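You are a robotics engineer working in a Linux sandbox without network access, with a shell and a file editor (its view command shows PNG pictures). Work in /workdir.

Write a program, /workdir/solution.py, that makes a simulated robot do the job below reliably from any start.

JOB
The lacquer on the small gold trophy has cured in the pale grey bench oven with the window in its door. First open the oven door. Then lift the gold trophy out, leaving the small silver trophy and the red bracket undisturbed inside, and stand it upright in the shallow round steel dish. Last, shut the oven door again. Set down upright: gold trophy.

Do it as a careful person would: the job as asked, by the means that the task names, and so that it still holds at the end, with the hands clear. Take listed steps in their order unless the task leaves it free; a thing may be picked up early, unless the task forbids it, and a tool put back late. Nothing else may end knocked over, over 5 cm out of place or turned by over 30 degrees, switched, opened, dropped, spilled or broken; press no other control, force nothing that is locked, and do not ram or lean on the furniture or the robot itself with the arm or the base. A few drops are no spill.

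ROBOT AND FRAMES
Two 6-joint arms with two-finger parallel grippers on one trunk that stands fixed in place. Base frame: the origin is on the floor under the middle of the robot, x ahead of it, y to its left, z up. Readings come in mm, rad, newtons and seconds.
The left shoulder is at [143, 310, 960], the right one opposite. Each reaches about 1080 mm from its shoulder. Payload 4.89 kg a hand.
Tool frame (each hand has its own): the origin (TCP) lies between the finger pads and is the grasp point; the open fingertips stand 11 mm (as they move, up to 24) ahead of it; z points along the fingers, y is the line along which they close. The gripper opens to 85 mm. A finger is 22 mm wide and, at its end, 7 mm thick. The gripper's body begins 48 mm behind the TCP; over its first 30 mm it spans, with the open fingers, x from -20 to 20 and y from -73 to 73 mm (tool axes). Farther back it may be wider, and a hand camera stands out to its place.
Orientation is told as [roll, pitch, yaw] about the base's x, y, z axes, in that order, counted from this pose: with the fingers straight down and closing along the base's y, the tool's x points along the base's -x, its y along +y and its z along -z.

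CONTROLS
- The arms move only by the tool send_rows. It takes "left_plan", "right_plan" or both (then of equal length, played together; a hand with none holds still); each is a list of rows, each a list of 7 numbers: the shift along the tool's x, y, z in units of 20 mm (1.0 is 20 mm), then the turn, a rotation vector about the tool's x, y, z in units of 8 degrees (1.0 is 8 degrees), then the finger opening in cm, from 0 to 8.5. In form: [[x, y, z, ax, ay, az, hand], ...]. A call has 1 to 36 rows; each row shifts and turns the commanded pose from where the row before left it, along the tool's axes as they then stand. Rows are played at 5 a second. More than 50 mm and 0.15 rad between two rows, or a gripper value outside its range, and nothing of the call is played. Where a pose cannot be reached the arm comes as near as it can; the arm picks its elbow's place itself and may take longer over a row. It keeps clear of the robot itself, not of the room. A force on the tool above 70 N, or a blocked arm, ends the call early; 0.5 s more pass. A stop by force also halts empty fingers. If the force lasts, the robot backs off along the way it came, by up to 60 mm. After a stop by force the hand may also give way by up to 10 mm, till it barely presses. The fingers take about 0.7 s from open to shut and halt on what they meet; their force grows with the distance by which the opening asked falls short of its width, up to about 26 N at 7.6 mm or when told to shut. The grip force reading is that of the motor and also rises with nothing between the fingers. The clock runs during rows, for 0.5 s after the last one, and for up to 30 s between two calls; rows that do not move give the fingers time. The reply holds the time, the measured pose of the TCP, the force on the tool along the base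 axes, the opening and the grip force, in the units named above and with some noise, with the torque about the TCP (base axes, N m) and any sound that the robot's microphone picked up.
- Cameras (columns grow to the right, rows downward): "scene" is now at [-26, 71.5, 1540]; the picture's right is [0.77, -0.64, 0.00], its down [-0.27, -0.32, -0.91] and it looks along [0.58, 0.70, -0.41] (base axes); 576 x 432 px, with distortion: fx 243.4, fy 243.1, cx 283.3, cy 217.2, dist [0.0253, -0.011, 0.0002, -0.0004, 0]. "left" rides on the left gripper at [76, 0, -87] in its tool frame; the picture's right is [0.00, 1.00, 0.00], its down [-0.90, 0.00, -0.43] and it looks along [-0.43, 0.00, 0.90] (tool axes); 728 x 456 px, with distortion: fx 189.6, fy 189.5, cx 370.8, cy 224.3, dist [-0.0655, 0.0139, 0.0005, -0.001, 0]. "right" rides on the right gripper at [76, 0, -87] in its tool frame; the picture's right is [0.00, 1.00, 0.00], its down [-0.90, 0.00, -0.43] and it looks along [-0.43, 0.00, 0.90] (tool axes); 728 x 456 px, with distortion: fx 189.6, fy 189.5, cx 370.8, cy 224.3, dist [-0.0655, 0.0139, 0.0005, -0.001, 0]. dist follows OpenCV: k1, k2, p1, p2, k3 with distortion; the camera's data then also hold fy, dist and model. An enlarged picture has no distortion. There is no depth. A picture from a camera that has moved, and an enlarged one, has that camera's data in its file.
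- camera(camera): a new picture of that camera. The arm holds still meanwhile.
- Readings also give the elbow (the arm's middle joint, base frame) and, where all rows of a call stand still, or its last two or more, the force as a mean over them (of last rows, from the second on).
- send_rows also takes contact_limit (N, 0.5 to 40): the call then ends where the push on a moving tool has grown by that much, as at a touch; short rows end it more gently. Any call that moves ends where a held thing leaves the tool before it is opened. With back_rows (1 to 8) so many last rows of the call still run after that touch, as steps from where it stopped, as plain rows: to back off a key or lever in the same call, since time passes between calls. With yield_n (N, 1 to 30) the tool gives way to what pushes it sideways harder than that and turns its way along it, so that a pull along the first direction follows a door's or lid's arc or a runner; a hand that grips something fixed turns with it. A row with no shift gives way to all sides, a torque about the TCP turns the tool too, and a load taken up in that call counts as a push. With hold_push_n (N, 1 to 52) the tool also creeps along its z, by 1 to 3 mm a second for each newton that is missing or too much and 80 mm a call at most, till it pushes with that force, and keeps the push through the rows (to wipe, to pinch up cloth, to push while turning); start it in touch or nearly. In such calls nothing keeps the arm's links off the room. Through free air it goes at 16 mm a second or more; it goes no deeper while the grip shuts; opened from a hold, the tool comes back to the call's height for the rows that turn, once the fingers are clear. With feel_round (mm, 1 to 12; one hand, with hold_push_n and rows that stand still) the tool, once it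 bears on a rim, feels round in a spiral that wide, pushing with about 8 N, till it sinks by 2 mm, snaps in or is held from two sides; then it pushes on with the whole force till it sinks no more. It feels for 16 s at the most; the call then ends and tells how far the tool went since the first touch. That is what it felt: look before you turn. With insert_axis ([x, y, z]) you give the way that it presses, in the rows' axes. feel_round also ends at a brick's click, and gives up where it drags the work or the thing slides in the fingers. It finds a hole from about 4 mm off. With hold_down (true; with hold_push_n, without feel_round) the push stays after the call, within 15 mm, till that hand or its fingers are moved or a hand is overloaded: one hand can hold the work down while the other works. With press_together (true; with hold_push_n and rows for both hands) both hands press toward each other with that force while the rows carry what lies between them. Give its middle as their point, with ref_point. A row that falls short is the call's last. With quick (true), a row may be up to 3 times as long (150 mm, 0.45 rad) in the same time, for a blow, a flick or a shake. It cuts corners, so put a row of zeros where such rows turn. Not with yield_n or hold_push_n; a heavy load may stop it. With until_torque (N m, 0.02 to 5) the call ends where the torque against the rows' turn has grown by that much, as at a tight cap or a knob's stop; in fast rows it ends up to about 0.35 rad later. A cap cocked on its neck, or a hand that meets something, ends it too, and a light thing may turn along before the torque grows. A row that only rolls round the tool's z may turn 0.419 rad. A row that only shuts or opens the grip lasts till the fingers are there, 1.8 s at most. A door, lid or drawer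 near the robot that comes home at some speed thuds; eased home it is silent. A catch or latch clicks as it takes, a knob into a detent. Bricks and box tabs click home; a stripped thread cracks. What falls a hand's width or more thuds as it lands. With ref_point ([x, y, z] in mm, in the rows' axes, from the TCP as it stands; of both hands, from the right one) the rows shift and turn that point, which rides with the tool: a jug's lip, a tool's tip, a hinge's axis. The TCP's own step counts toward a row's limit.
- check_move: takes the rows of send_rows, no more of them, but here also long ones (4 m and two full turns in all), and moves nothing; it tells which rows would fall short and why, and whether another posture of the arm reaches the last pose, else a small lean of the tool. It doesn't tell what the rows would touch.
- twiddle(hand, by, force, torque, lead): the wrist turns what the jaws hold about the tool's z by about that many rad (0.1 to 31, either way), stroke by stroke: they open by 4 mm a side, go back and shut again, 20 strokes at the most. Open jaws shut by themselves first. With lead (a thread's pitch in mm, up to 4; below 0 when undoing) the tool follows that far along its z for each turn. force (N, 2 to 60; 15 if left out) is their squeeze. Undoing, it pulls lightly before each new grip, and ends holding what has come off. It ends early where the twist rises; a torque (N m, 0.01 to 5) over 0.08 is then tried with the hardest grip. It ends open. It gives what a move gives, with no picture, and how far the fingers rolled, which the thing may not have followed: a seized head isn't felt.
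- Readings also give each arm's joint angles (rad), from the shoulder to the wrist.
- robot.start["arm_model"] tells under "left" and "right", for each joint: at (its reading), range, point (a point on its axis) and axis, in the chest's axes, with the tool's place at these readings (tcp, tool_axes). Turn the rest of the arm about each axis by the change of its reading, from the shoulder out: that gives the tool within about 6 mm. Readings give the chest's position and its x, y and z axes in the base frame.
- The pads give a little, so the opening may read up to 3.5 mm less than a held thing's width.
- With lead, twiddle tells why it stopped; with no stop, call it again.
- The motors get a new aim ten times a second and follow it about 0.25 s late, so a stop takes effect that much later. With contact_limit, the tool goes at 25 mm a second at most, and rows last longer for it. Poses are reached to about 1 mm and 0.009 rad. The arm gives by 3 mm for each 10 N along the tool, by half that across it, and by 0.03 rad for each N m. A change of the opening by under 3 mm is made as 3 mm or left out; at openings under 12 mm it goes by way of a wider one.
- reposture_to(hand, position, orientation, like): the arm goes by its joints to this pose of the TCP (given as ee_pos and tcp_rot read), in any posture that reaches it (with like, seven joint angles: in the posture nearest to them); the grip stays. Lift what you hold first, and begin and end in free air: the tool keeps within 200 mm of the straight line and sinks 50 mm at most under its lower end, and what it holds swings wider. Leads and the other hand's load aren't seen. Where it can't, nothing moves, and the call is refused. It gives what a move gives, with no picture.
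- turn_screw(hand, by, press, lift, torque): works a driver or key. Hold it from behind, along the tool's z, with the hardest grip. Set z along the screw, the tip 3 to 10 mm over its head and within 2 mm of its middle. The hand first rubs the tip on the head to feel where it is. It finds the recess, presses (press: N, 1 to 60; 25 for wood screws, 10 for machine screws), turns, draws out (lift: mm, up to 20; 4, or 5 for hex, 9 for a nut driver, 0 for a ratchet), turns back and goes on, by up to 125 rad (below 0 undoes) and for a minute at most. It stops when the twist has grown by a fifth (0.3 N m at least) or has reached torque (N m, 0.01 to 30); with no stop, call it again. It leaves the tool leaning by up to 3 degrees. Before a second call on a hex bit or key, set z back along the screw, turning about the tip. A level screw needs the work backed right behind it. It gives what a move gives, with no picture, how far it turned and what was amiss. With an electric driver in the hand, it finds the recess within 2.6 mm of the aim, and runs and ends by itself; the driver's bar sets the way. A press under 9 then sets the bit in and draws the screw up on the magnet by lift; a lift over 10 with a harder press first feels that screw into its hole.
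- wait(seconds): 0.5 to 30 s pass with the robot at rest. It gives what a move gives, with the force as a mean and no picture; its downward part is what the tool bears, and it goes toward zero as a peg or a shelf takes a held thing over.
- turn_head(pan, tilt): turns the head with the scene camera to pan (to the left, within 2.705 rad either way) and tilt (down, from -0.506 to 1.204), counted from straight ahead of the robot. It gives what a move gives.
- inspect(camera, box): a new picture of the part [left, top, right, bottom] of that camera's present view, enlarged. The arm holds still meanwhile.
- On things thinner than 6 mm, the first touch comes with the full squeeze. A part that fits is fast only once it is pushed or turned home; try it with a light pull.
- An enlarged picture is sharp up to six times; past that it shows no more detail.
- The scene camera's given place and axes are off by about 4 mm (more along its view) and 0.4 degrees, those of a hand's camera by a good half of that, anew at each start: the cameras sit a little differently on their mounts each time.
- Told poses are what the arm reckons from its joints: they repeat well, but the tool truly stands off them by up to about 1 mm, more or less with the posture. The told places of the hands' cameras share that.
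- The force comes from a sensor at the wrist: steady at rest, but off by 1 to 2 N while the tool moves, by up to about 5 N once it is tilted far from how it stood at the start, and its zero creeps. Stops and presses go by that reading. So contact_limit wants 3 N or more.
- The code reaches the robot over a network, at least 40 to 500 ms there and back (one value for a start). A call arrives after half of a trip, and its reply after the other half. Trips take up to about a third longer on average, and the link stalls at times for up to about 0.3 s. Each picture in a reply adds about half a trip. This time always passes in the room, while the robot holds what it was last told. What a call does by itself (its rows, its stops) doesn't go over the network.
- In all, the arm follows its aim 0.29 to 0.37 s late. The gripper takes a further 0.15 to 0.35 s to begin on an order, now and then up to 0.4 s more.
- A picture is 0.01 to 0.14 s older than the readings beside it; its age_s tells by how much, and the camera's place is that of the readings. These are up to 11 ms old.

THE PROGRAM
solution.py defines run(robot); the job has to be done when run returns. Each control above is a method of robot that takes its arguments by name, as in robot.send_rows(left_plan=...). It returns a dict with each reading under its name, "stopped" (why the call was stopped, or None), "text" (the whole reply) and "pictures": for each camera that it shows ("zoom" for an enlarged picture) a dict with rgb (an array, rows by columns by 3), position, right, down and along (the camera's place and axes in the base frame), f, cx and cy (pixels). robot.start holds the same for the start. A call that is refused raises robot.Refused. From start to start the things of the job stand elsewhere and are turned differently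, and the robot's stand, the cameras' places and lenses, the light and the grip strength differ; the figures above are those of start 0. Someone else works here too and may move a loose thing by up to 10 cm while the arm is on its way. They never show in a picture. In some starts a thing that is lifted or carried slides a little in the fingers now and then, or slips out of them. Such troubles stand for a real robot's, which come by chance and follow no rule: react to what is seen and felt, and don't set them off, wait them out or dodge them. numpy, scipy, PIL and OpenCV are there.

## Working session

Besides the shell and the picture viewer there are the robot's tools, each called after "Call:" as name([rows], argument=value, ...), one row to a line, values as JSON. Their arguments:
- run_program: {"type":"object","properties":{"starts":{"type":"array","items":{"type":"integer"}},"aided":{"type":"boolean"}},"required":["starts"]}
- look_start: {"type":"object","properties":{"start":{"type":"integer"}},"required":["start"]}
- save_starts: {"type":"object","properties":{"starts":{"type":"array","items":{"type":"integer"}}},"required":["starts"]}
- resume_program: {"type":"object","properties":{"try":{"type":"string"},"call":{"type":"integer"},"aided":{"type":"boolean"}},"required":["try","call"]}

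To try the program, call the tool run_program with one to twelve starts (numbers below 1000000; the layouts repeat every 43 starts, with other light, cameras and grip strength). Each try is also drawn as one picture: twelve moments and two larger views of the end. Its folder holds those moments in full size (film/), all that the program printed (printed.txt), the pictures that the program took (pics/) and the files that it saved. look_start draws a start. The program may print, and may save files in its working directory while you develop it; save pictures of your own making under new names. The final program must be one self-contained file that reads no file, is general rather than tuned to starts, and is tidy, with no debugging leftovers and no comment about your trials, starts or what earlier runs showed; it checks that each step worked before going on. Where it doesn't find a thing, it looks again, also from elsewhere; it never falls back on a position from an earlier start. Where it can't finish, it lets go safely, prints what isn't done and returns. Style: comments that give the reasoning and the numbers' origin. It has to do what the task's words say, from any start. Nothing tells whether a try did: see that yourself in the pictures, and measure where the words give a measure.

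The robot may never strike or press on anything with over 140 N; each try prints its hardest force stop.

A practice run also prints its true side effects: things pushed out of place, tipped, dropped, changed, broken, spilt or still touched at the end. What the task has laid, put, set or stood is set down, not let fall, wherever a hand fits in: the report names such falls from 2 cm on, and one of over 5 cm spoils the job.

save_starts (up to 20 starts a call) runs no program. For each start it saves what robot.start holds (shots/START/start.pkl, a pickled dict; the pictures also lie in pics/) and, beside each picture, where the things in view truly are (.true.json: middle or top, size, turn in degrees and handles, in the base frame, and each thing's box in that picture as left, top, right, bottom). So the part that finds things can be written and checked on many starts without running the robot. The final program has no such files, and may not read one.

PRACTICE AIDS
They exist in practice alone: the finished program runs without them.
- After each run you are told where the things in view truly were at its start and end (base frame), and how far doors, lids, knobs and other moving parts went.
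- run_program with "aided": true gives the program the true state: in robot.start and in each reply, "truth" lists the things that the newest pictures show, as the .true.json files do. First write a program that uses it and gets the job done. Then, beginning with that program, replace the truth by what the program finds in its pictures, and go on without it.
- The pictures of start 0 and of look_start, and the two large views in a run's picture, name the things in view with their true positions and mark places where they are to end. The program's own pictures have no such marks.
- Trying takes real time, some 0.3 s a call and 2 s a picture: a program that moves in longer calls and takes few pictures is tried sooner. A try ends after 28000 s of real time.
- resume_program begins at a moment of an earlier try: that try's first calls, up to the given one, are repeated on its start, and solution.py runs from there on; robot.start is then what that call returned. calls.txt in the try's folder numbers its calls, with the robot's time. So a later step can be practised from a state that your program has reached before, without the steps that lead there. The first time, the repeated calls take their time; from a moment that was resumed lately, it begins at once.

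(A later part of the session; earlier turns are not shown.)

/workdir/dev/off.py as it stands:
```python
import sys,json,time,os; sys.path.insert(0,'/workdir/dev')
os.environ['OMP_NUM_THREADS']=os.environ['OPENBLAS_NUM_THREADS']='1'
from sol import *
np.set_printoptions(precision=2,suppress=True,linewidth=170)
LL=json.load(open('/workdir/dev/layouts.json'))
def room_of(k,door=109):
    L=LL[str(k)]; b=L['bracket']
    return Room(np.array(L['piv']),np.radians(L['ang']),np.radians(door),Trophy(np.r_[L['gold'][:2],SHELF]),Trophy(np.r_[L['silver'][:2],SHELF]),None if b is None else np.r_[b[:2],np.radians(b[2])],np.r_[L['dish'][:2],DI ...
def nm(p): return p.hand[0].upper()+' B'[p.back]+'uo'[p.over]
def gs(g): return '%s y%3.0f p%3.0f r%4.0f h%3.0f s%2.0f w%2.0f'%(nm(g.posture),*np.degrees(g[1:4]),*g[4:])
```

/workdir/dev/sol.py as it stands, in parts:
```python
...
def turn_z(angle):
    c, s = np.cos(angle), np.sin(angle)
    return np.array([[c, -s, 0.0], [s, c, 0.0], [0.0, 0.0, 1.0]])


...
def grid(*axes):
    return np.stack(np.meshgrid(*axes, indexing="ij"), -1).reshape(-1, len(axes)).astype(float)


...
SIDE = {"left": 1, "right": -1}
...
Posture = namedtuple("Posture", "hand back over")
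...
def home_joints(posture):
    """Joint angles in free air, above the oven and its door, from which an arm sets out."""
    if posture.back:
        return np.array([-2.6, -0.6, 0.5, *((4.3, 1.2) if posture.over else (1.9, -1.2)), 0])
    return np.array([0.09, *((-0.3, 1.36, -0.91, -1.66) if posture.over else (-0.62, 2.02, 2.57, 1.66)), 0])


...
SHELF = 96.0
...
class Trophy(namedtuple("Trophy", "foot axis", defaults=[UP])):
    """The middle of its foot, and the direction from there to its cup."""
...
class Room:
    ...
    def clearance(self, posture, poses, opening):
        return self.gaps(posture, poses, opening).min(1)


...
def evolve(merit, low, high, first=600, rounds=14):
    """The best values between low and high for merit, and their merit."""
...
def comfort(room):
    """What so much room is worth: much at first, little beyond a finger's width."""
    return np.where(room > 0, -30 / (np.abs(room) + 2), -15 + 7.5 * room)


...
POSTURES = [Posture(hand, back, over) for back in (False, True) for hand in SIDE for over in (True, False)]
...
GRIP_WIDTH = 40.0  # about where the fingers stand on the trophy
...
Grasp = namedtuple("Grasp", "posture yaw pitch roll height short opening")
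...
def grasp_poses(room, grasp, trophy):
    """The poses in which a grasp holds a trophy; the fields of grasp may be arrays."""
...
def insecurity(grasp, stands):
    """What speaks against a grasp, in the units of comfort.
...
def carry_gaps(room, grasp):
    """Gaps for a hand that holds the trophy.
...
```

```bash
cd /workdir/dev; cp -r src src_v4; cat > q3.py <<'EOF'
# for each posture and roll class: best grasp, and the widest upright low way out (grid over x, y, yaw)
from off import *
import heapq
from scipy import ndimage
def best_class(room,posture,rolls):
    emptied=replace(room,gold=None)
    def merit(values):
        grasp=Grasp(posture,*values.T[:6]); poses=grasp_poses(room,grasp,room.gold)
        return comfort(np.minimum(room.clearance(posture,poses,grasp.opening),emptied.clearance(posture,poses,GRIP_WIDTH)))-insecurity(grasp,True)
    f=[evolve(merit,[-1.35,-0.45,r-0.3,25,-4,GRIP_WIDTH],[1.35,0.8,r+0.3,110,34,85]) for r in rolls for _ in range(2)]
    v,w=max(f,key=lambda p:p[1]); return Grasp(posture,*v),w
def widest(room,g):
    X,Y,W=np.arange(-20,290,8.),np.arange(-320,-30,8.),np.arange(-1.2,1.2,0.07)
    X+=(room.gold.foot[0]-X[0])%8; Y+=(room.gold.foot[1]-Y[0])%8; W+=(g.yaw-W[0])%0.07
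    P=grasp_poses(room,g._replace(yaw=W),Trophy(np.array([0,0,SHELF+4.])))
    S=grid(X,Y,[0])@turn_z(room.yaw).T
    gaps=carry_gaps(room,g)
    R=np.array([gaps(p+np.c_[S,0*S]).min(1) for p in P]).reshape(len(W),len(X),len(Y))
    s=(np.abs(W-g.yaw).argmin(),np.abs(X-room.gold.foot[0]).argmin(),np.abs(Y-room.gold.foot[1]).argmin())
    out=[]
    for fl in (7,4,2,0,-3):
        M=R>fl; M[s]=True
        L,_=ndimage.label(M,np.ones((3,3,3))); out.append('%4d'%X[np.nonzero(L==L[s])[1].min()])
    return ' '.join(out)
for k in map(int,sys.argv[1:]):
    room=room_of(k,109); room.parked={h:home_joints(Posture(h,False,False)) for h in SIDE}
    t0=time.time(); print(k,'g',room.gold.foot[:2],'s',room.silver.foot[:2],'b',room.bracket)
    O=sorted([best_class(room,p,r) for p in POSTURES for r in ((0,),(np.pi,-np.pi))],key=lambda p:-p[1])
    for g,w in O[:4]:
        if w>-18: print('   ',gs(g),'%5.1f'%w,'ins %.1f'%insecurity(g,True),'| least x at room 7 4 2 0 -3:',widest(room,g),'%.0fs'%(time.time()-t0),flush=True)
EOF
ulimit -v 1400000; (timeout 560 python3 q3.py 4 13 14 24 25 10 2 > /tmp/q3a.txt 2>&1 &); timeout 560 python3 q3.py 28 30 40 42 19 36 29 > /tmp/q3b.txt 2>&1; sleep 20; cat /tmp/q3a.txt /tmp/q3b.txt
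```

```text
4 g [180. -93.] s [  64. -129.] b [ 238.  -211.     2.2]
    RBu y 47 p 13 r   2 h102 s 7 w56  -4.9 ins 0.7 | least x at room 7 4 2 0 -3:  180  172  156  148  132 11s
    RBu y 50 p 26 r 180 h 30 s-2 w48  -5.8 ins 1.1 | least x at room 7 4 2 0 -3:  180  180  180  180  172 13s
    R u y  6 p 22 r  14 h 93 s19 w58 -11.8 ins 5.5 | least x at room 7 4 2 0 -3:  180  172  -20  -20  -20 15s
13 g [ 167. -237.] s [  83. -161.] b [222.   -86.     1.92]
    L u y -8 p 21 r   3 h 98 s 5 w71  -2.7 ins 0.3 | least x at room 7 4 2 0 -3:  -17  -17  -17  -17  -17 10s
    L o y 15 p -4 r  -1 h 67 s-4 w54  -3.6 ins 0.1 | least x at room 7 4 2 0 -3:  -17  -17  -17  -17  -17 12s
    LBo y 14 p -2 r  -0 h 65 s 1 w53  -3.7 ins 0.1 | least x at room 7 4 2 0 -3:  167   95   79   71   63 14s
    L u y 16 p 13 r 179 h 58 s-4 w54  -4.0 ins 0.2 | least x at room 7 4 2 0 -3:  167  -17  -17  -17  -17 16s
14 g [ 204. -138.] s [ 144. -290.] b [ 122.   -152.      1.33]
    RBu y -6 p 23 r   1 h 66 s10 w71  -2.1 ins 0.2 | least x at room 7 4 2 0 -3:  -20  -20  -20  -20  -20 10s
    R u y -2 p 21 r   0 h 65 s13 w80  -2.6 ins 0.7 | least x at room 7 4 2 0 -3:  -20  -20  -20  -20  -20 12s
    RBu y -5 p 28 r-180 h 52 s 8 w70  -2.9 ins 0.4 | least x at room 7 4 2 0 -3:  204  -20  -20  -20  -20 13s
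    R u y -3 p 24 r-180 h 54 s12 w64  -3.3 ins 0.8 | least x at room 7 4 2 0 -3:  204  -20  -20  -20  -20 15s
24 g [ 229. -216.] s [ 234. -291.] b [ 123.   -266.      1.55]
    RBu y -9 p 19 r   0 h 71 s 8 w65  -2.3 ins 0.1 | least x at room 7 4 2 0 -3:  125  109   85  -19  -19 11s
    RBu y -9 p 18 r-179 h 62 s 9 w66  -2.4 ins 0.3 | least x at room 7 4 2 0 -3:  141  125  125  117  -19 13s
    RBo y 18 p -2 r   0 h106 s21 w67 -11.3 ins 5.2 | least x at room 7 4 2 0 -3:  229  229  229  229  -19 15s
25 g [ 207. -244.] s [ 111. -228.] b [ 118.   -137.      2.76]
    L u y  5 p 17 r   1 h104 s16 w81  -7.7 ins 2.4 | least x at room 7 4 2 0 -3:  207  207  151  151  -17 11s
    RBu y-23 p 15 r  -0 h105 s17 w65  -9.6 ins 3.0 | least x at room 7 4 2 0 -3:  207  167  135  -17  -17 13s
10 g [ 230. -295.] s [ 133. -259.] b [ 153.   -151.      0.65]
    RBu y-42 p 11 r  -3 h108 s18 w64 -13.6 ins 6.4 | least x at room 7 4 2 0 -3:  230  230  174  158  142 11s
2 g [237. -63.] s [ 110. -255.] b [ 98.   -85.     2.79]
28 g [ 229. -124.] s [ 135. -144.] b [ 212.   -219.      3.12]
    R u y -5 p 15 r  -1 h106 s13 w85  -9.2 ins 2.7 | least x at room 7 4 2 0 -3:  229  229  229  -19  -19 12s
30 g [ 211. -232.] s [  92. -203.] b [249.   -92.     1.97]
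    L u y 15 p 16 r   1 h100 s10 w82  -3.9 ins 0.5 | least x at room 7 4 2 0 -3:  211  155  131  -13  -13 11s
    RBu y 13 p 17 r  -0 h101 s-4 w80  -4.8 ins 0.3 | least x at room 7 4 2 0 -3:  211  211  211   99  -13 13s
    RBu y 15 p 25 r-176 h 68 s-4 w49  -8.1 ins 0.3 | least x at room 7 4 2 0 -3:  211  211  211  211  211 15s
    RBo y 16 p-15 r  -9 h 91 s-4 w66  -8.3 ins 1.3 | least x at room 7 4 2 0 -3:  211  211  211  211  195 16s
40 g [ 139. -117.] s [  77. -188.] b [ 69.   -82.    -1.52]
    L u y 25 p 22 r  -0 h102 s 2 w58  -3.9 ins 0.6 | least x at room 7 4 2 0 -3:  139  -13  -13  -13  -13 10s
    RBu y 29 p 22 r  -3 h101 s13 w80  -5.1 ins 1.2 | least x at room 7 4 2 0 -3:  139  139  139  -13  -13 12s
    R u y 27 p 22 r  -2 h101 s15 w76  -5.4 ins 1.4 | least x at room 7 4 2 0 -3:  139  139  139  -13  -13 14s
    LBu y 40 p 21 r   0 h101 s16 w66  -6.6 ins 1.7 | least x at room 7 4 2 0 -3:  139  139  107  107   91 16s
42 g [ 215. -158.] s [ 101. -141.] b [ 231.   -272.      1.34]
    L u y 24 p 15 r   4 h100 s 9 w68  -4.3 ins 0.8 | least x at room 7 4 2 0 -3:  215  -17  -17  -17  -17 11s
    L u y 26 p 30 r 189 h 33 s-4 w52  -8.0 ins 2.2 | least x at room 7 4 2 0 -3:  215  215  215  -17  -17 13s
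    RBu y 11 p 15 r  -1 h110 s-4 w66 -12.9 ins 5.5 | least x at room 7 4 2 0 -3:  215  215  215  215  -17 15s
    RBo y 26 p  2 r-164 h101 s22 w64 -16.7 ins 10.8 | least x at room 7 4 2 0 -3:  215  -17  -17  -17  -17 17s
19 g [ 224. -252.] s [ 111. -172.] b [ 96.   -76.     0.87]
    RBo y -4 p-10 r   0 h 87 s-4 w67  -2.1 ins 0.0 | least x at room 7 4 2 0 -3:  192  168  168  160  160 10s
    RBo y  3 p  1 r 173 h100 s 5 w54  -6.6 ins 1.3 | least x at room 7 4 2 0 -3:  224  224  224  208   64 12s
    RBu y-15 p 14 r  -0 h106 s-4 w58  -7.8 ins 1.7 | least x at room 7 4 2 0 -3:  224  224  224  -16  -16 14s
36 g [ 247. -303.] s [ 151. -290.] b [ 153.   -116.      0.21]
29 g [188. -96.] s [ 171. -255.] b [  89.   -107.      3.05]
    RBu y 39 p 13 r   0 h 94 s 2 w85  -1.4 ins 0.0 | least x at room 7 4 2 0 -3:  156  148  -20  -20  -20 10s
    RBu y 44 p 13 r 174 h 69 s 2 w70  -2.5 ins 0.5 | least x at room 7 4 2 0 -3:  164  156  148  148  132 12s
    RBo y 39 p-13 r  -2 h 99 s14 w79  -3.0 ins 0.9 | least x at room 7 4 2 0 -3:  132  116   60   52   52 14s
    R u y 10 p 28 r-179 h 52 s13 w55  -4.1 ins 1.0 | least x at room 7 4 2 0 -3:  188  -20  -20  -20  -20 16s
```

```bash
cd /workdir; awk '/PLAN/{f=1} f' runs/050_start1051/log.txt | grep -v "repo\|fit_trophy\|find_path" | cut -c1-210 | sed -n '14,42p'; echo; awk '/PLAN/{f=1} f' runs/049_start1041/log.txt | grep -v "repo\|fit_trophy\|find_path" | cut -c1-210 | sed -n '1p;14,36p'
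```

```text
>> check_gold
  #59 look right [0, 0, 689, 432]
<< check_gold cpu 0s None gold [ 224.  -253.5   96. ] true mid [ 224.4 -252.   148.4]
  #60 221s r send n36 cl9 [ 175.5 -172.1  207.1] F [-1.4, 2.6, -0.2] w 61.1  
  #61 229s r send n36 cl9 [ 187.6 -189.4  232.5] F [-1.9, 3.2, 0.5] w 61.1  
  #62 234s r send n17 cl9 [ 194.  -249.9  243.6] F [-1.9, 4.1, 0.5] w 61.1  
  #63 237s r send n13  [ 185.5 -262.   242.7] F [-1.6, 3.8, 0.2] w 61.1  
>> check_gold
  #64 look right [0, 0, 728, 456]
<< check_gold cpu 0s None gold [ 223.7 -253.    96. ] true mid [ 224.4 -252.   148.4]
  #65 247s r send n33  [ 239.9 -249.   222.2] F [-1.5, 2.7, 0.5] w 61.1  
  #66 249s r send n5 cl9 [ 238.  -251.8  216.5] F [-1.6, 2.4, 0.2] w 61.1  
  #67 251s r send n3  [ 233.8 -257.1  218.8] F [-1.7, 2.8, 0.5] w 61.1  
  #68 254s r send n9 cl9 [ 227.1 -254.2  200.7] F [-1.3, 2.4, 0.7] w 61.1  
  #69 256s r send n3  [ 227.2 -254.   200.8] F [-1.3, 2.6, 0.8] w 43.2  
  #70 258s r send n3 cl9 [ 227.8 -257.6  203.2] F [-1.4, 2.7, -2.4] w 43.2  
> put_down
>> carry
  #71 262s r send n3 cl9 [ 235.4 -259.2  208.9] F [-1.9, 2.2, -2.5] w 43.2  
  #72 264s r send n13  [ 244.9 -256.8  221.6] F [-0.7, 2.1, 8.1] w 0.0 STOP stopped in row 6 (right hand): the held thing left the tool; the commanded pose is now the measured one 
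  #73 266s r send n3  [ 245.1 -257.   221.6] F [-0.5, 2.1, 7.7] w 0.0  
<< carry TROUBLE the gold trophy slipped out of the fingers
< put_down TROUBLE the gold trophy slipped out of the fingers
> survey
  #74 277s r send n36  [ 228.4 -260.3  228.2] F [-1.9, 3.4, 0.5] w 0.0 STOP stopped in row 4 (right hand): the held thing left the tool; the commanded pose is now the measured one 
  #75 302s r send n22  [ 178.2 -287.7  229. ] F [-1.7, 3.5, 0.5] w 0.0  
  #76 307s r send n17 cl9 [ 146.1 -241.5  215.1] F [-0.7, 3.0, 0.2] w 0.0  
  #77 315s r send n36  [-153.8 -447.   675.3] F [-1.4, 2.3, 0.4] w 0.0  
  #78 317s r send n5  [-177.9 -499.6  797.5] F [-1.6, 2.3, 0.3] w 0.0  

    plan_fetch PLAN L u y 32 p 24 r  -0 h 87 s 8 w75 [ -51.4 -587.2    4. ] 12.2s
  #47 148s l send n4  [  69.9 -132.4  186.5] F [1.2, -0.4, 1.1] w 75.2  
>> check_gold
  #48 look left [0, 0, 728, 456]
<< check_gold cpu 0s None gold [ 136.3 -102.4   96. ] true mid [ 136.3 -103.   148.2]
  #49 151s l send n7  [ 129.8 -104.7  185.1] F [1.0, -0.5, 1.1] w 75.2  
  #50 154s l send n3  [ 129.3 -105.2  185.7] F [1.7, -0.8, 1.0] w 44.0  
  #51 156s l send n4 cl9 [ 128.8 -104.8  195.2] F [1.3, -0.6, -2.3] w 44.0  
> put_down
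>> carry
  #52 162s l send n36  [  98.9 -135.3  219.6] F [2.4, -0.7, 11.2] w 0.0 STOP stopped in row 14 (left hand): the held thing left the tool; the commanded pose is now the measured one 
  #53 163s l send n3  [  98.9 -135.3  219.6] F [2.3, -0.8, 11.6] w 0.0  
<< carry TROUBLE the gold trophy slipped out of the fingers
< put_down TROUBLE the gold trophy slipped out of the fingers
> survey
  #54 166s l send n2 cl9 [  86.3 -131.7  223.9] F [1.9, -0.5, 0.9] w 0.0 STOP stopped in row 2 (left hand): the held thing left the tool; the commanded pose is now the measured one 
  #55 172s l send n23  [-115.7 -247.   233.5] F [1.9, 0.3, 1.4] w 0.0  
  #56 look left [97, 0, 728, 395]
  #57 look left [202, 0, 582, 238]
  #58 180s l send n32  [-192.3  -38.9  282.9] F [1.3, -0.1, 1.8] w 0.0  
  #59 look left [75, 0, 508, 271]
  #60 look left [222, 22, 529, 214]
  #61 185s l send n14  [-404.3   11.7  471. ] F [1.2, -0.2, 1.3] w 0.0  
  #63 190s r send n17  [ -85.1 -364.2  271.1] F [-1.6, -0.8, 0.3] w 85.1  
```

```bash
cd /workdir; for d in runs/0[345]*_start*; do [ -f $d/log.txt ] && grep -q "slipped out" $d/log.txt && { echo "== $d"; grep -B12 -m1 "slipped out" $d/log.txt | grep "send" | tail -3 | cut -c1-130; grep -m1 "PLAN" $d/log.txt | cut -c1-100; sed -n '/slipped out/,$p' $d/log.txt | grep -m1 "< survey\|< search_bench" | cut -c1-130; }; done 2>/dev/null | head -150
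```

```text
== runs/032_start7
  #47 132s r send n4 cl9 [  60.5 -210.9  204.9] F [2.6, 0.8, 0.6] w 46.0  
  #48 136s r send n9  [ -53.9 -276.8  184.2] F [2.9, 1.3, 4.3] w 26.8 STOP stopped in row 9 (right hand): the held thing left the 
  #49 137s r send n3  [ -53.9 -276.9  184. ] F [3.5, 1.4, 4.1] w 0.0  
PLAN R u y  4 p 23 r  -0 h 97 s 5 w85 [ -43.7 -418.     4. ]
< search_bench cpu 3s True gold [ -55.5 -250.2   15.6] ax[-0.98 -0.18 0.05] true mid [-106.6 -260.1   19.6]
== runs/033_start2
  #60 200s r send n33  [ -13.8 -174.5  181.6] F [-0.4, -0.8, -2.8] w 25.2  
  #61 204s r send n12  [ -81.3 -264.7   83.5] F [-3.3, 1.7, -2.6] w 25.2  
  #64 207s r send n5  [ -83.8 -262.5   81.1] F [-2.8, 1.4, -3.0] w 24.8  
    plan_fetch PLAN RBu y 36 p 17 r-176 h 32 s31 w50 [ -70. -290.    0.] 36.7s
< search_bench TROUBLE there is no free way for the right arm
== runs/033_start28
  #57 198s r send n10  [ -58.2 -283.1  201.5] F [0.8, 2.2, -2.8] w 46.4  
  #60 202s r send n8  [-123.2 -414.   162.1] F [0.1, 1.6, -0.1] w 4.3 STOP stopped in row 8 (right hand): the held thing left the 
  #61 204s r send n3  [-123.1 -414.   162.1] F [0.4, 1.6, -0.3] w 0.0  
    plan_fetch PLAN R u y-11 p 13 r  -1 h109 s11 w57 [-112.5 -413.7    4. ] 18.9s
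< search_bench cpu 5s True gold [ -95.2 -416.9   22.2] ax[-0.55 -0.76 0.35] true mid [-123.1 -456.9   40.8]
== runs/033_start8
  #49 164s r send n2 cl9 [ 51.9 -80.2 217.3] F [2.7, -1.2, -2.3] w 44.0  
  #50 169s r send n29  [ -93.6 -406.7  159.9] F [2.7, -0.8, -0.2] w 17.2 STOP stopped in row 23 (right hand): the held thing left 
  #51 170s r send n3  [ -93.6 -406.6  160.1] F [3.0, -0.8, -0.4] w 0.0  
    plan_fetch PLAN R u y 51 p 23 r  -0 h101 s21 w49 [  13.4 -673.4    4. ] 28.2s
< search_bench cpu 6s True gold [ -80.2 -305.8   -0.9] true mid [ -80.8 -305.9   51.7]
== runs/035_start1
  #49 153s r send n3  [ -62.3 -298.6  170.2] F [-3.3, 1.1, -0.5] w 58.8  
  #50 155s r send n3  [ -62.3 -298.6  170.2] F [-3.2, 0.8, -0.5] w 0.0  
  #51 157s r send n3  [ -62.3 -298.6  170.2] F [-3.0, 0.8, -0.3] w 0.0  
    plan_fetch PLAN R u y-10 p 26 r  -0 h 92 s 4 w85 [  17.7 -602.9    4. ] 10.5s
< search_bench cpu 4s True gold [ -58.2 -298.2   -0.3] true mid [ -58.7 -298.3   52.3]
== runs/035_start24
  #59 190s r send n3  [  32.7 -228.7  204.9] F [1.1, 1.2, -1.4] w 55.1  
  #60 192s r send n3  [  32.7 -228.7  204.9] F [1.2, 1.4, -1.4] w 0.0  
  #61 194s r send n3  [  32.7 -228.7  204.9] F [1.2, 1.0, -1.4] w 0.0  
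    plan_fetch PLAN RBu y -9 p 20 r   0 h 69 s 8 w64 [  60. -210.   96.] 25.2s
< search_bench cpu 4s True gold [ -46.  -254.3   17.4] ax[-0.93 0.35 0.04] true mid [ -94.2 -236.3   19.3]
== runs/035_start27
  #47 138s r send n4 cl9 [ 63.3 -87.7 202.1] F [-1.4, -1.5, -0.3] w 46.4  
  #48 144s r send n20  [ -84.6 -366.   150.2] F [-3.1, -2.0, 3.0] w 19.2 STOP stopped in row 20 (right hand): the held thing left 
  #49 145s r send n3  [ -84.5 -366.2  150.3] F [-2.7, -1.9, 2.8] w 0.0  
    plan_fetch PLAN R u y 51 p 23 r  -1 h 93 s 8 w79 [ -80.2 -721.7    4. ] 6.3s
< search_bench cpu 5s True gold [ -82.3 -275.6    0.7] true mid [ -80.8 -276.2   52.5]
== runs/035_start3
  #49 167s r send n3  [ -76.  -290.4  169.1] F [1.1, -1.1, 1.0] w 59.1  
  #50 169s r send n3  [ -76.  -290.4  169.2] F [1.2, 0.0, 1.2] w 0.0  
  #51 170s r send n3  [ -76.  -290.4  169.2] F [1.4, -0.7, 1.1] w 0.0  
    plan_fetch PLAN R u y 18 p 33 r  -3 h101 s13 w65 [ -99.2 -650.2    4. ] 31.5s
< search_bench cpu 4s True gold [ -76.  -266.1   18.3] ax[0.39 0.92 0.01] true mid [ -54.7 -219.1   19.4]
== runs/035_start30
  #51 155s l send n3  [ -83.5 -336.3  173.1] F [0.5, 4.4, -1.1] w 58.8  
  #52 157s l send n3  [ -83.5 -336.3  173. ] F [0.7, 4.7, -0.8] w 0.0  
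  #53 158s l send n3  [ -83.5 -336.3  173. ] F [0.7, 4.8, -1.0] w 0.0  
    plan_fetch PLAN L u y 14 p 15 r   0 h101 s11 w80 [ -95.4 -602.8    4. ] 11.8s
< search_bench cpu 3s True gold [ -58.3 -359.6   17.2] ax[0.53 -0.85 0.02] true mid [ -31.3 -403.7   19.2]
== runs/035_start31
  #49 147s r send n3  [ -22.4 -163.2  191.1] F [-0.7, 0.2, 0.7] w 58.5  heard: thud
  #50 150s r send n3  [ -22.4 -163.2  191.2] F [-0.5, 0.3, 0.8] w 0.0  
  #51 151s r send n3  [ -22.4 -163.2  191.2] F [-0.5, 0.3, 0.9] w 0.0  
    plan_fetch PLAN R u y 33 p 26 r   0 h 84 s 4 w85 [ -12.7 -736.6    4. ] 6.6s
< search_bench cpu 4s True gold [ -12.2 -136.1   14.3] ax[-0.17 0.98 0.09] true mid [-20.7 -85.8  19.1]
== runs/035_start32
  #51 179s r send n3  [ -86.9 -359.8  165.1] F [2.9, 0.5, 1.1] w 58.4  
  #52 181s r send n3  [ -86.9 -359.8  165.1] F [3.2, 0.8, 0.8] w 0.0  
  #53 182s r send n3  [ -86.9 -359.8  165.1] F [3.0, 0.6, 1.0] w 0.0  
    plan_fetch PLAN R u y 21 p 28 r  -4 h103 s13 w60 [ -52.2 -675.     4. ] 32.3s
< search_bench cpu 4s True gold [ -94.7 -325.3   16.2] ax[-0.88 0.48 0.04] true mid [-141.  -301.3   18.1]
== runs/038_start15
  #59 188s r send n3 cl9 [233.7 -86.  202.5] F [-3.9, -0.3, 3.1] w 43.9  
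  #60 190s r send n14  [ 222.3 -104.9  216.7] F [-3.9, -0.6, 5.5] w 0.0 STOP stopped in row 7 (right hand): the held thing left th
  #61 192s r send n3  [ 222.2 -104.9  216.7] F [-4.0, -0.3, 5.1] w 0.0  
    plan_fetch PLAN RBo y 24 p-13 r  -3 h 98 s14 w52 [ 220. -110.   96.] 49.3s
< survey cpu 8s True gold [237.4 -88.9  96. ] true mid [236.7 -88.7 147.7] silver [ 102.2 -245.2   96. ] [ 102.7 -244.6  147.7] br
== runs/046_start41
  #74 330s r send n8  [  -9.3 -272.1   87.4] F [0.2, 0.1, -3.2] w 39.6  
  #77 340s r send n36  [ -85.3 -440.2   96.9] F [1.6, -0.6, 1.0] w 0.0 STOP stopped in row 34 (right hand): the held thing left th
  #78 342s r send n3  [ -85.4 -440.2   96.8] F [1.9, -0.3, 1.3] w 0.0  
    plan_fetch PLAN R u y  8 p 31 r   0 h 57 s 5 w83 [ 101.8 -650.7    4. ] 11.8s
< search_bench cpu 5s True gold [ -69.4 -434.4    3.2] ax[0.66 0.71 0.23] true mid [ -42. -394.   19.]
== runs/048_start10
  #65 217s r send n3  [ 199.8 -240.   220.9] F [-1.2, -0.2, -0.9] w 60.5  
  #66 219s r send n3  [ 199.8 -240.   220.9] F [-1.3, -0.2, -0.7] w 0.0  
  #67 220s r send n3  [ 199.8 -240.   220.8] F [-1.3, -0.1, -0.8] w 0.0  
    plan_fetch PLAN RBu y-42 p 11 r  -2 h109 s18 w69 [  60. -270.   96.] 72.7s
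< survey cpu 14s True gold [ 206.8 -273.    96. ] true mid [ 205.2 -272.8  148.7] silver [ 132.7 -259.3   96. ] [ 133.2 -258.8  14
== runs/048_start12
  #65 190s r send n3  [ -65.6 -231.4  125.6] F [-3.0, 0.3, -3.8] w 56.8  
  #66 192s r send n3  [ -65.6 -231.4  125.6] F [-2.6, 0.2, -3.8] w 0.0  
  #67 194s r send n3  [ -65.6 -231.4  125.5] F [-3.2, 0.5, -3.9] w 0.0  
    plan_fetch PLAN R o y 47 p -3 r  -0 h 90 s15 w59 [ 103.7 -586.2    4. ] 22.3s
< search_bench cpu 10s True gold [ -44.4 -218.4   16.3] ax[0.35 0.94 0.05] true mid [ -26.  -170.6   19.1]
== runs/048_start35
  #51 153s r send n4 cl9 [  80.5 -142.7  200.4] F [-2.7, -0.3, -4.3] w 45.6  
  #52 157s r send n22  [  44. -145.  223.] F [-3.0, 0.3, -1.4] w 0.0 STOP stopped in row 7 (right hand): the held thing left the t
  #53 159s r send n3  [  44.  -144.9  223.4] F [-3.2, 0.0, -1.3] w 0.0  
    plan_fetch PLAN R u y  1 p 26 r   0 h 94 s 3 w85 [ -28.3 -769.2    4. ] 6.4s
< search_bench cpu 5s False gold [  44. -145.    0.] true mid [  64.6 -125.4  147.5]
== runs/048_start41
  #62 160s r send n3  [  49.7 -185.7  212.4] F [2.7, 0.3, 2.6] w 57.3  
  #63 162s r send n3  [  49.7 -185.7  212.4] F [2.9, 0.4, 2.4] w 0.0  
  #64 164s r send n3  [  49.7 -185.7  212.4] F [2.9, 0.4, 2.6] w 0.0  
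    plan_fetch PLAN R o y 25 p  1 r  -0 h 76 s 7 w85 [  97.9 -644.     4. ] 7.0s
< survey cpu 19s False gold [  50.3 -186.3   96. ] true mid [ -55.1 -195.7   19.2] silver [ 227.9 -284.1   96. ] [ 230.  -283.3  1
== runs/049_start1035
  #52 174s r send n4 cl9 [ 60.  -89.5 212.9] F [2.8, 1.0, -1.0] w 45.2  
  #53 181s r send n35  [ -72.6 -267.1  143.7] F [2.7, 1.8, 2.0] w 13.6 STOP stopped in row 25 (right hand): the held thing left th
  #54 183s r send n3  [ -72.6 -267.1  143.8] F [2.6, 1.8, 2.6] w 0.0  
    plan_fetch PLAN R u y 19 p 33 r  -4 h100 s12 w67 [ -98.4 -651.2    4. ] 37.3s
< search_bench cpu 11s True gold [ -54.6 -183.6   16.3] ax[-0.43 0.90 0.05] true mid [ -77.  -136.6   18.8]
== runs/049_start1041
  #51 156s l send n4 cl9 [ 128.8 -104.8  195.2] F [1.3, -0.6, -2.3] w 44.0  
  #52 162s l send n36  [  98.9 -135.3  219.6] F [2.4, -0.7, 11.2] w 0.0 STOP stopped in row 14 (left hand): the held thing left th
  #53 163s l send n3  [  98.9 -135.3  219.6] F [2.3, -0.8, 11.6] w 0.0  
    plan_fetch PLAN L u y 32 p 24 r  -0 h 87 s 8 w75 [ -51.4 -587.2    4. ] 12.2s
< survey cpu 10s True gold [ 115.3 -110.9  112.3] ax[0.63 -0.77 0.05] true mid [ 147.4 -152.   115.2] silver [ 252.4 -181.7   96. 
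== runs/050_start1042
  #89 278s r send n36  [ -32.4 -256.5  134.5] F [-3.1, 10.7, -6.7] w 43.2  
  #90 280s r send n28  [ -43.6 -288.7  141.5] F [-5.3, 0.0, -2.0] w 0.3 STOP stopped in row 6 (right hand): the held thing left th
  #91 282s r send n3  [ -43.6 -288.8  141.5] F [-5.3, 0.0, -1.9] w 0.0  
    plan_fetch PLAN RBu y-42 p 11 r  -1 h108 s16 w70 [  60. -210.   96.] 99.6s
< search_bench cpu 10s False gold [  43.9 -273.4   16.3] ax[-0.63 -0.77 0.05] true mid [  -7.5 -339.1   52.8]
== runs/050_start1043
  #52 157s r send n3 cl9 [ 103.8 -142.6  188.5] F [-2.2, 0.7, -4.3] w 43.6  
  #53 162s r send n30  [ -73.  -323.7  120.7] F [-1.7, 0.8, -1.0] w 0.0 STOP stopped in row 20 (right hand): the held thing left t
  #54 163s r send n3  [ -72.9 -323.8  120.7] F [-1.8, 1.1, -1.5] w 0.0  
    plan_fetch PLAN R u y  6 p 26 r   0 h 83 s 4 w85 [ -27.5 -707.9    4. ] 3.9s
< search_bench cpu 8s True gold [ -66.5 -271.3   16.3] ax[-0.68 -0.73 0.05] true mid [-101.1 -309.5   19.6]
== runs/050_start1051
  #71 262s r send n3 cl9 [ 235.4 -259.2  208.9] F [-1.9, 2.2, -2.5] w 43.2  
  #72 264s r send n13  [ 244.9 -256.8  221.6] F [-0.7, 2.1, 8.1] w 0.0 STOP stopped in row 6 (right hand): the held thing left the
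  #73 266s r send n3  [ 245.1 -257.   221.6] F [-0.5, 2.1, 7.7] w 0.0  
    plan_fetch PLAN RBu y-15 p 14 r  -0 h106 s-4 w61 [  60. -270.   96.] 32.2s
< survey cpu 37s True gold [ 256.9 -259.8  112.3] ax[0.72 0.69 0.05] true mid [ 289.4 -225.   115.4] silver [ 109.8 -172.3   96. ]
```

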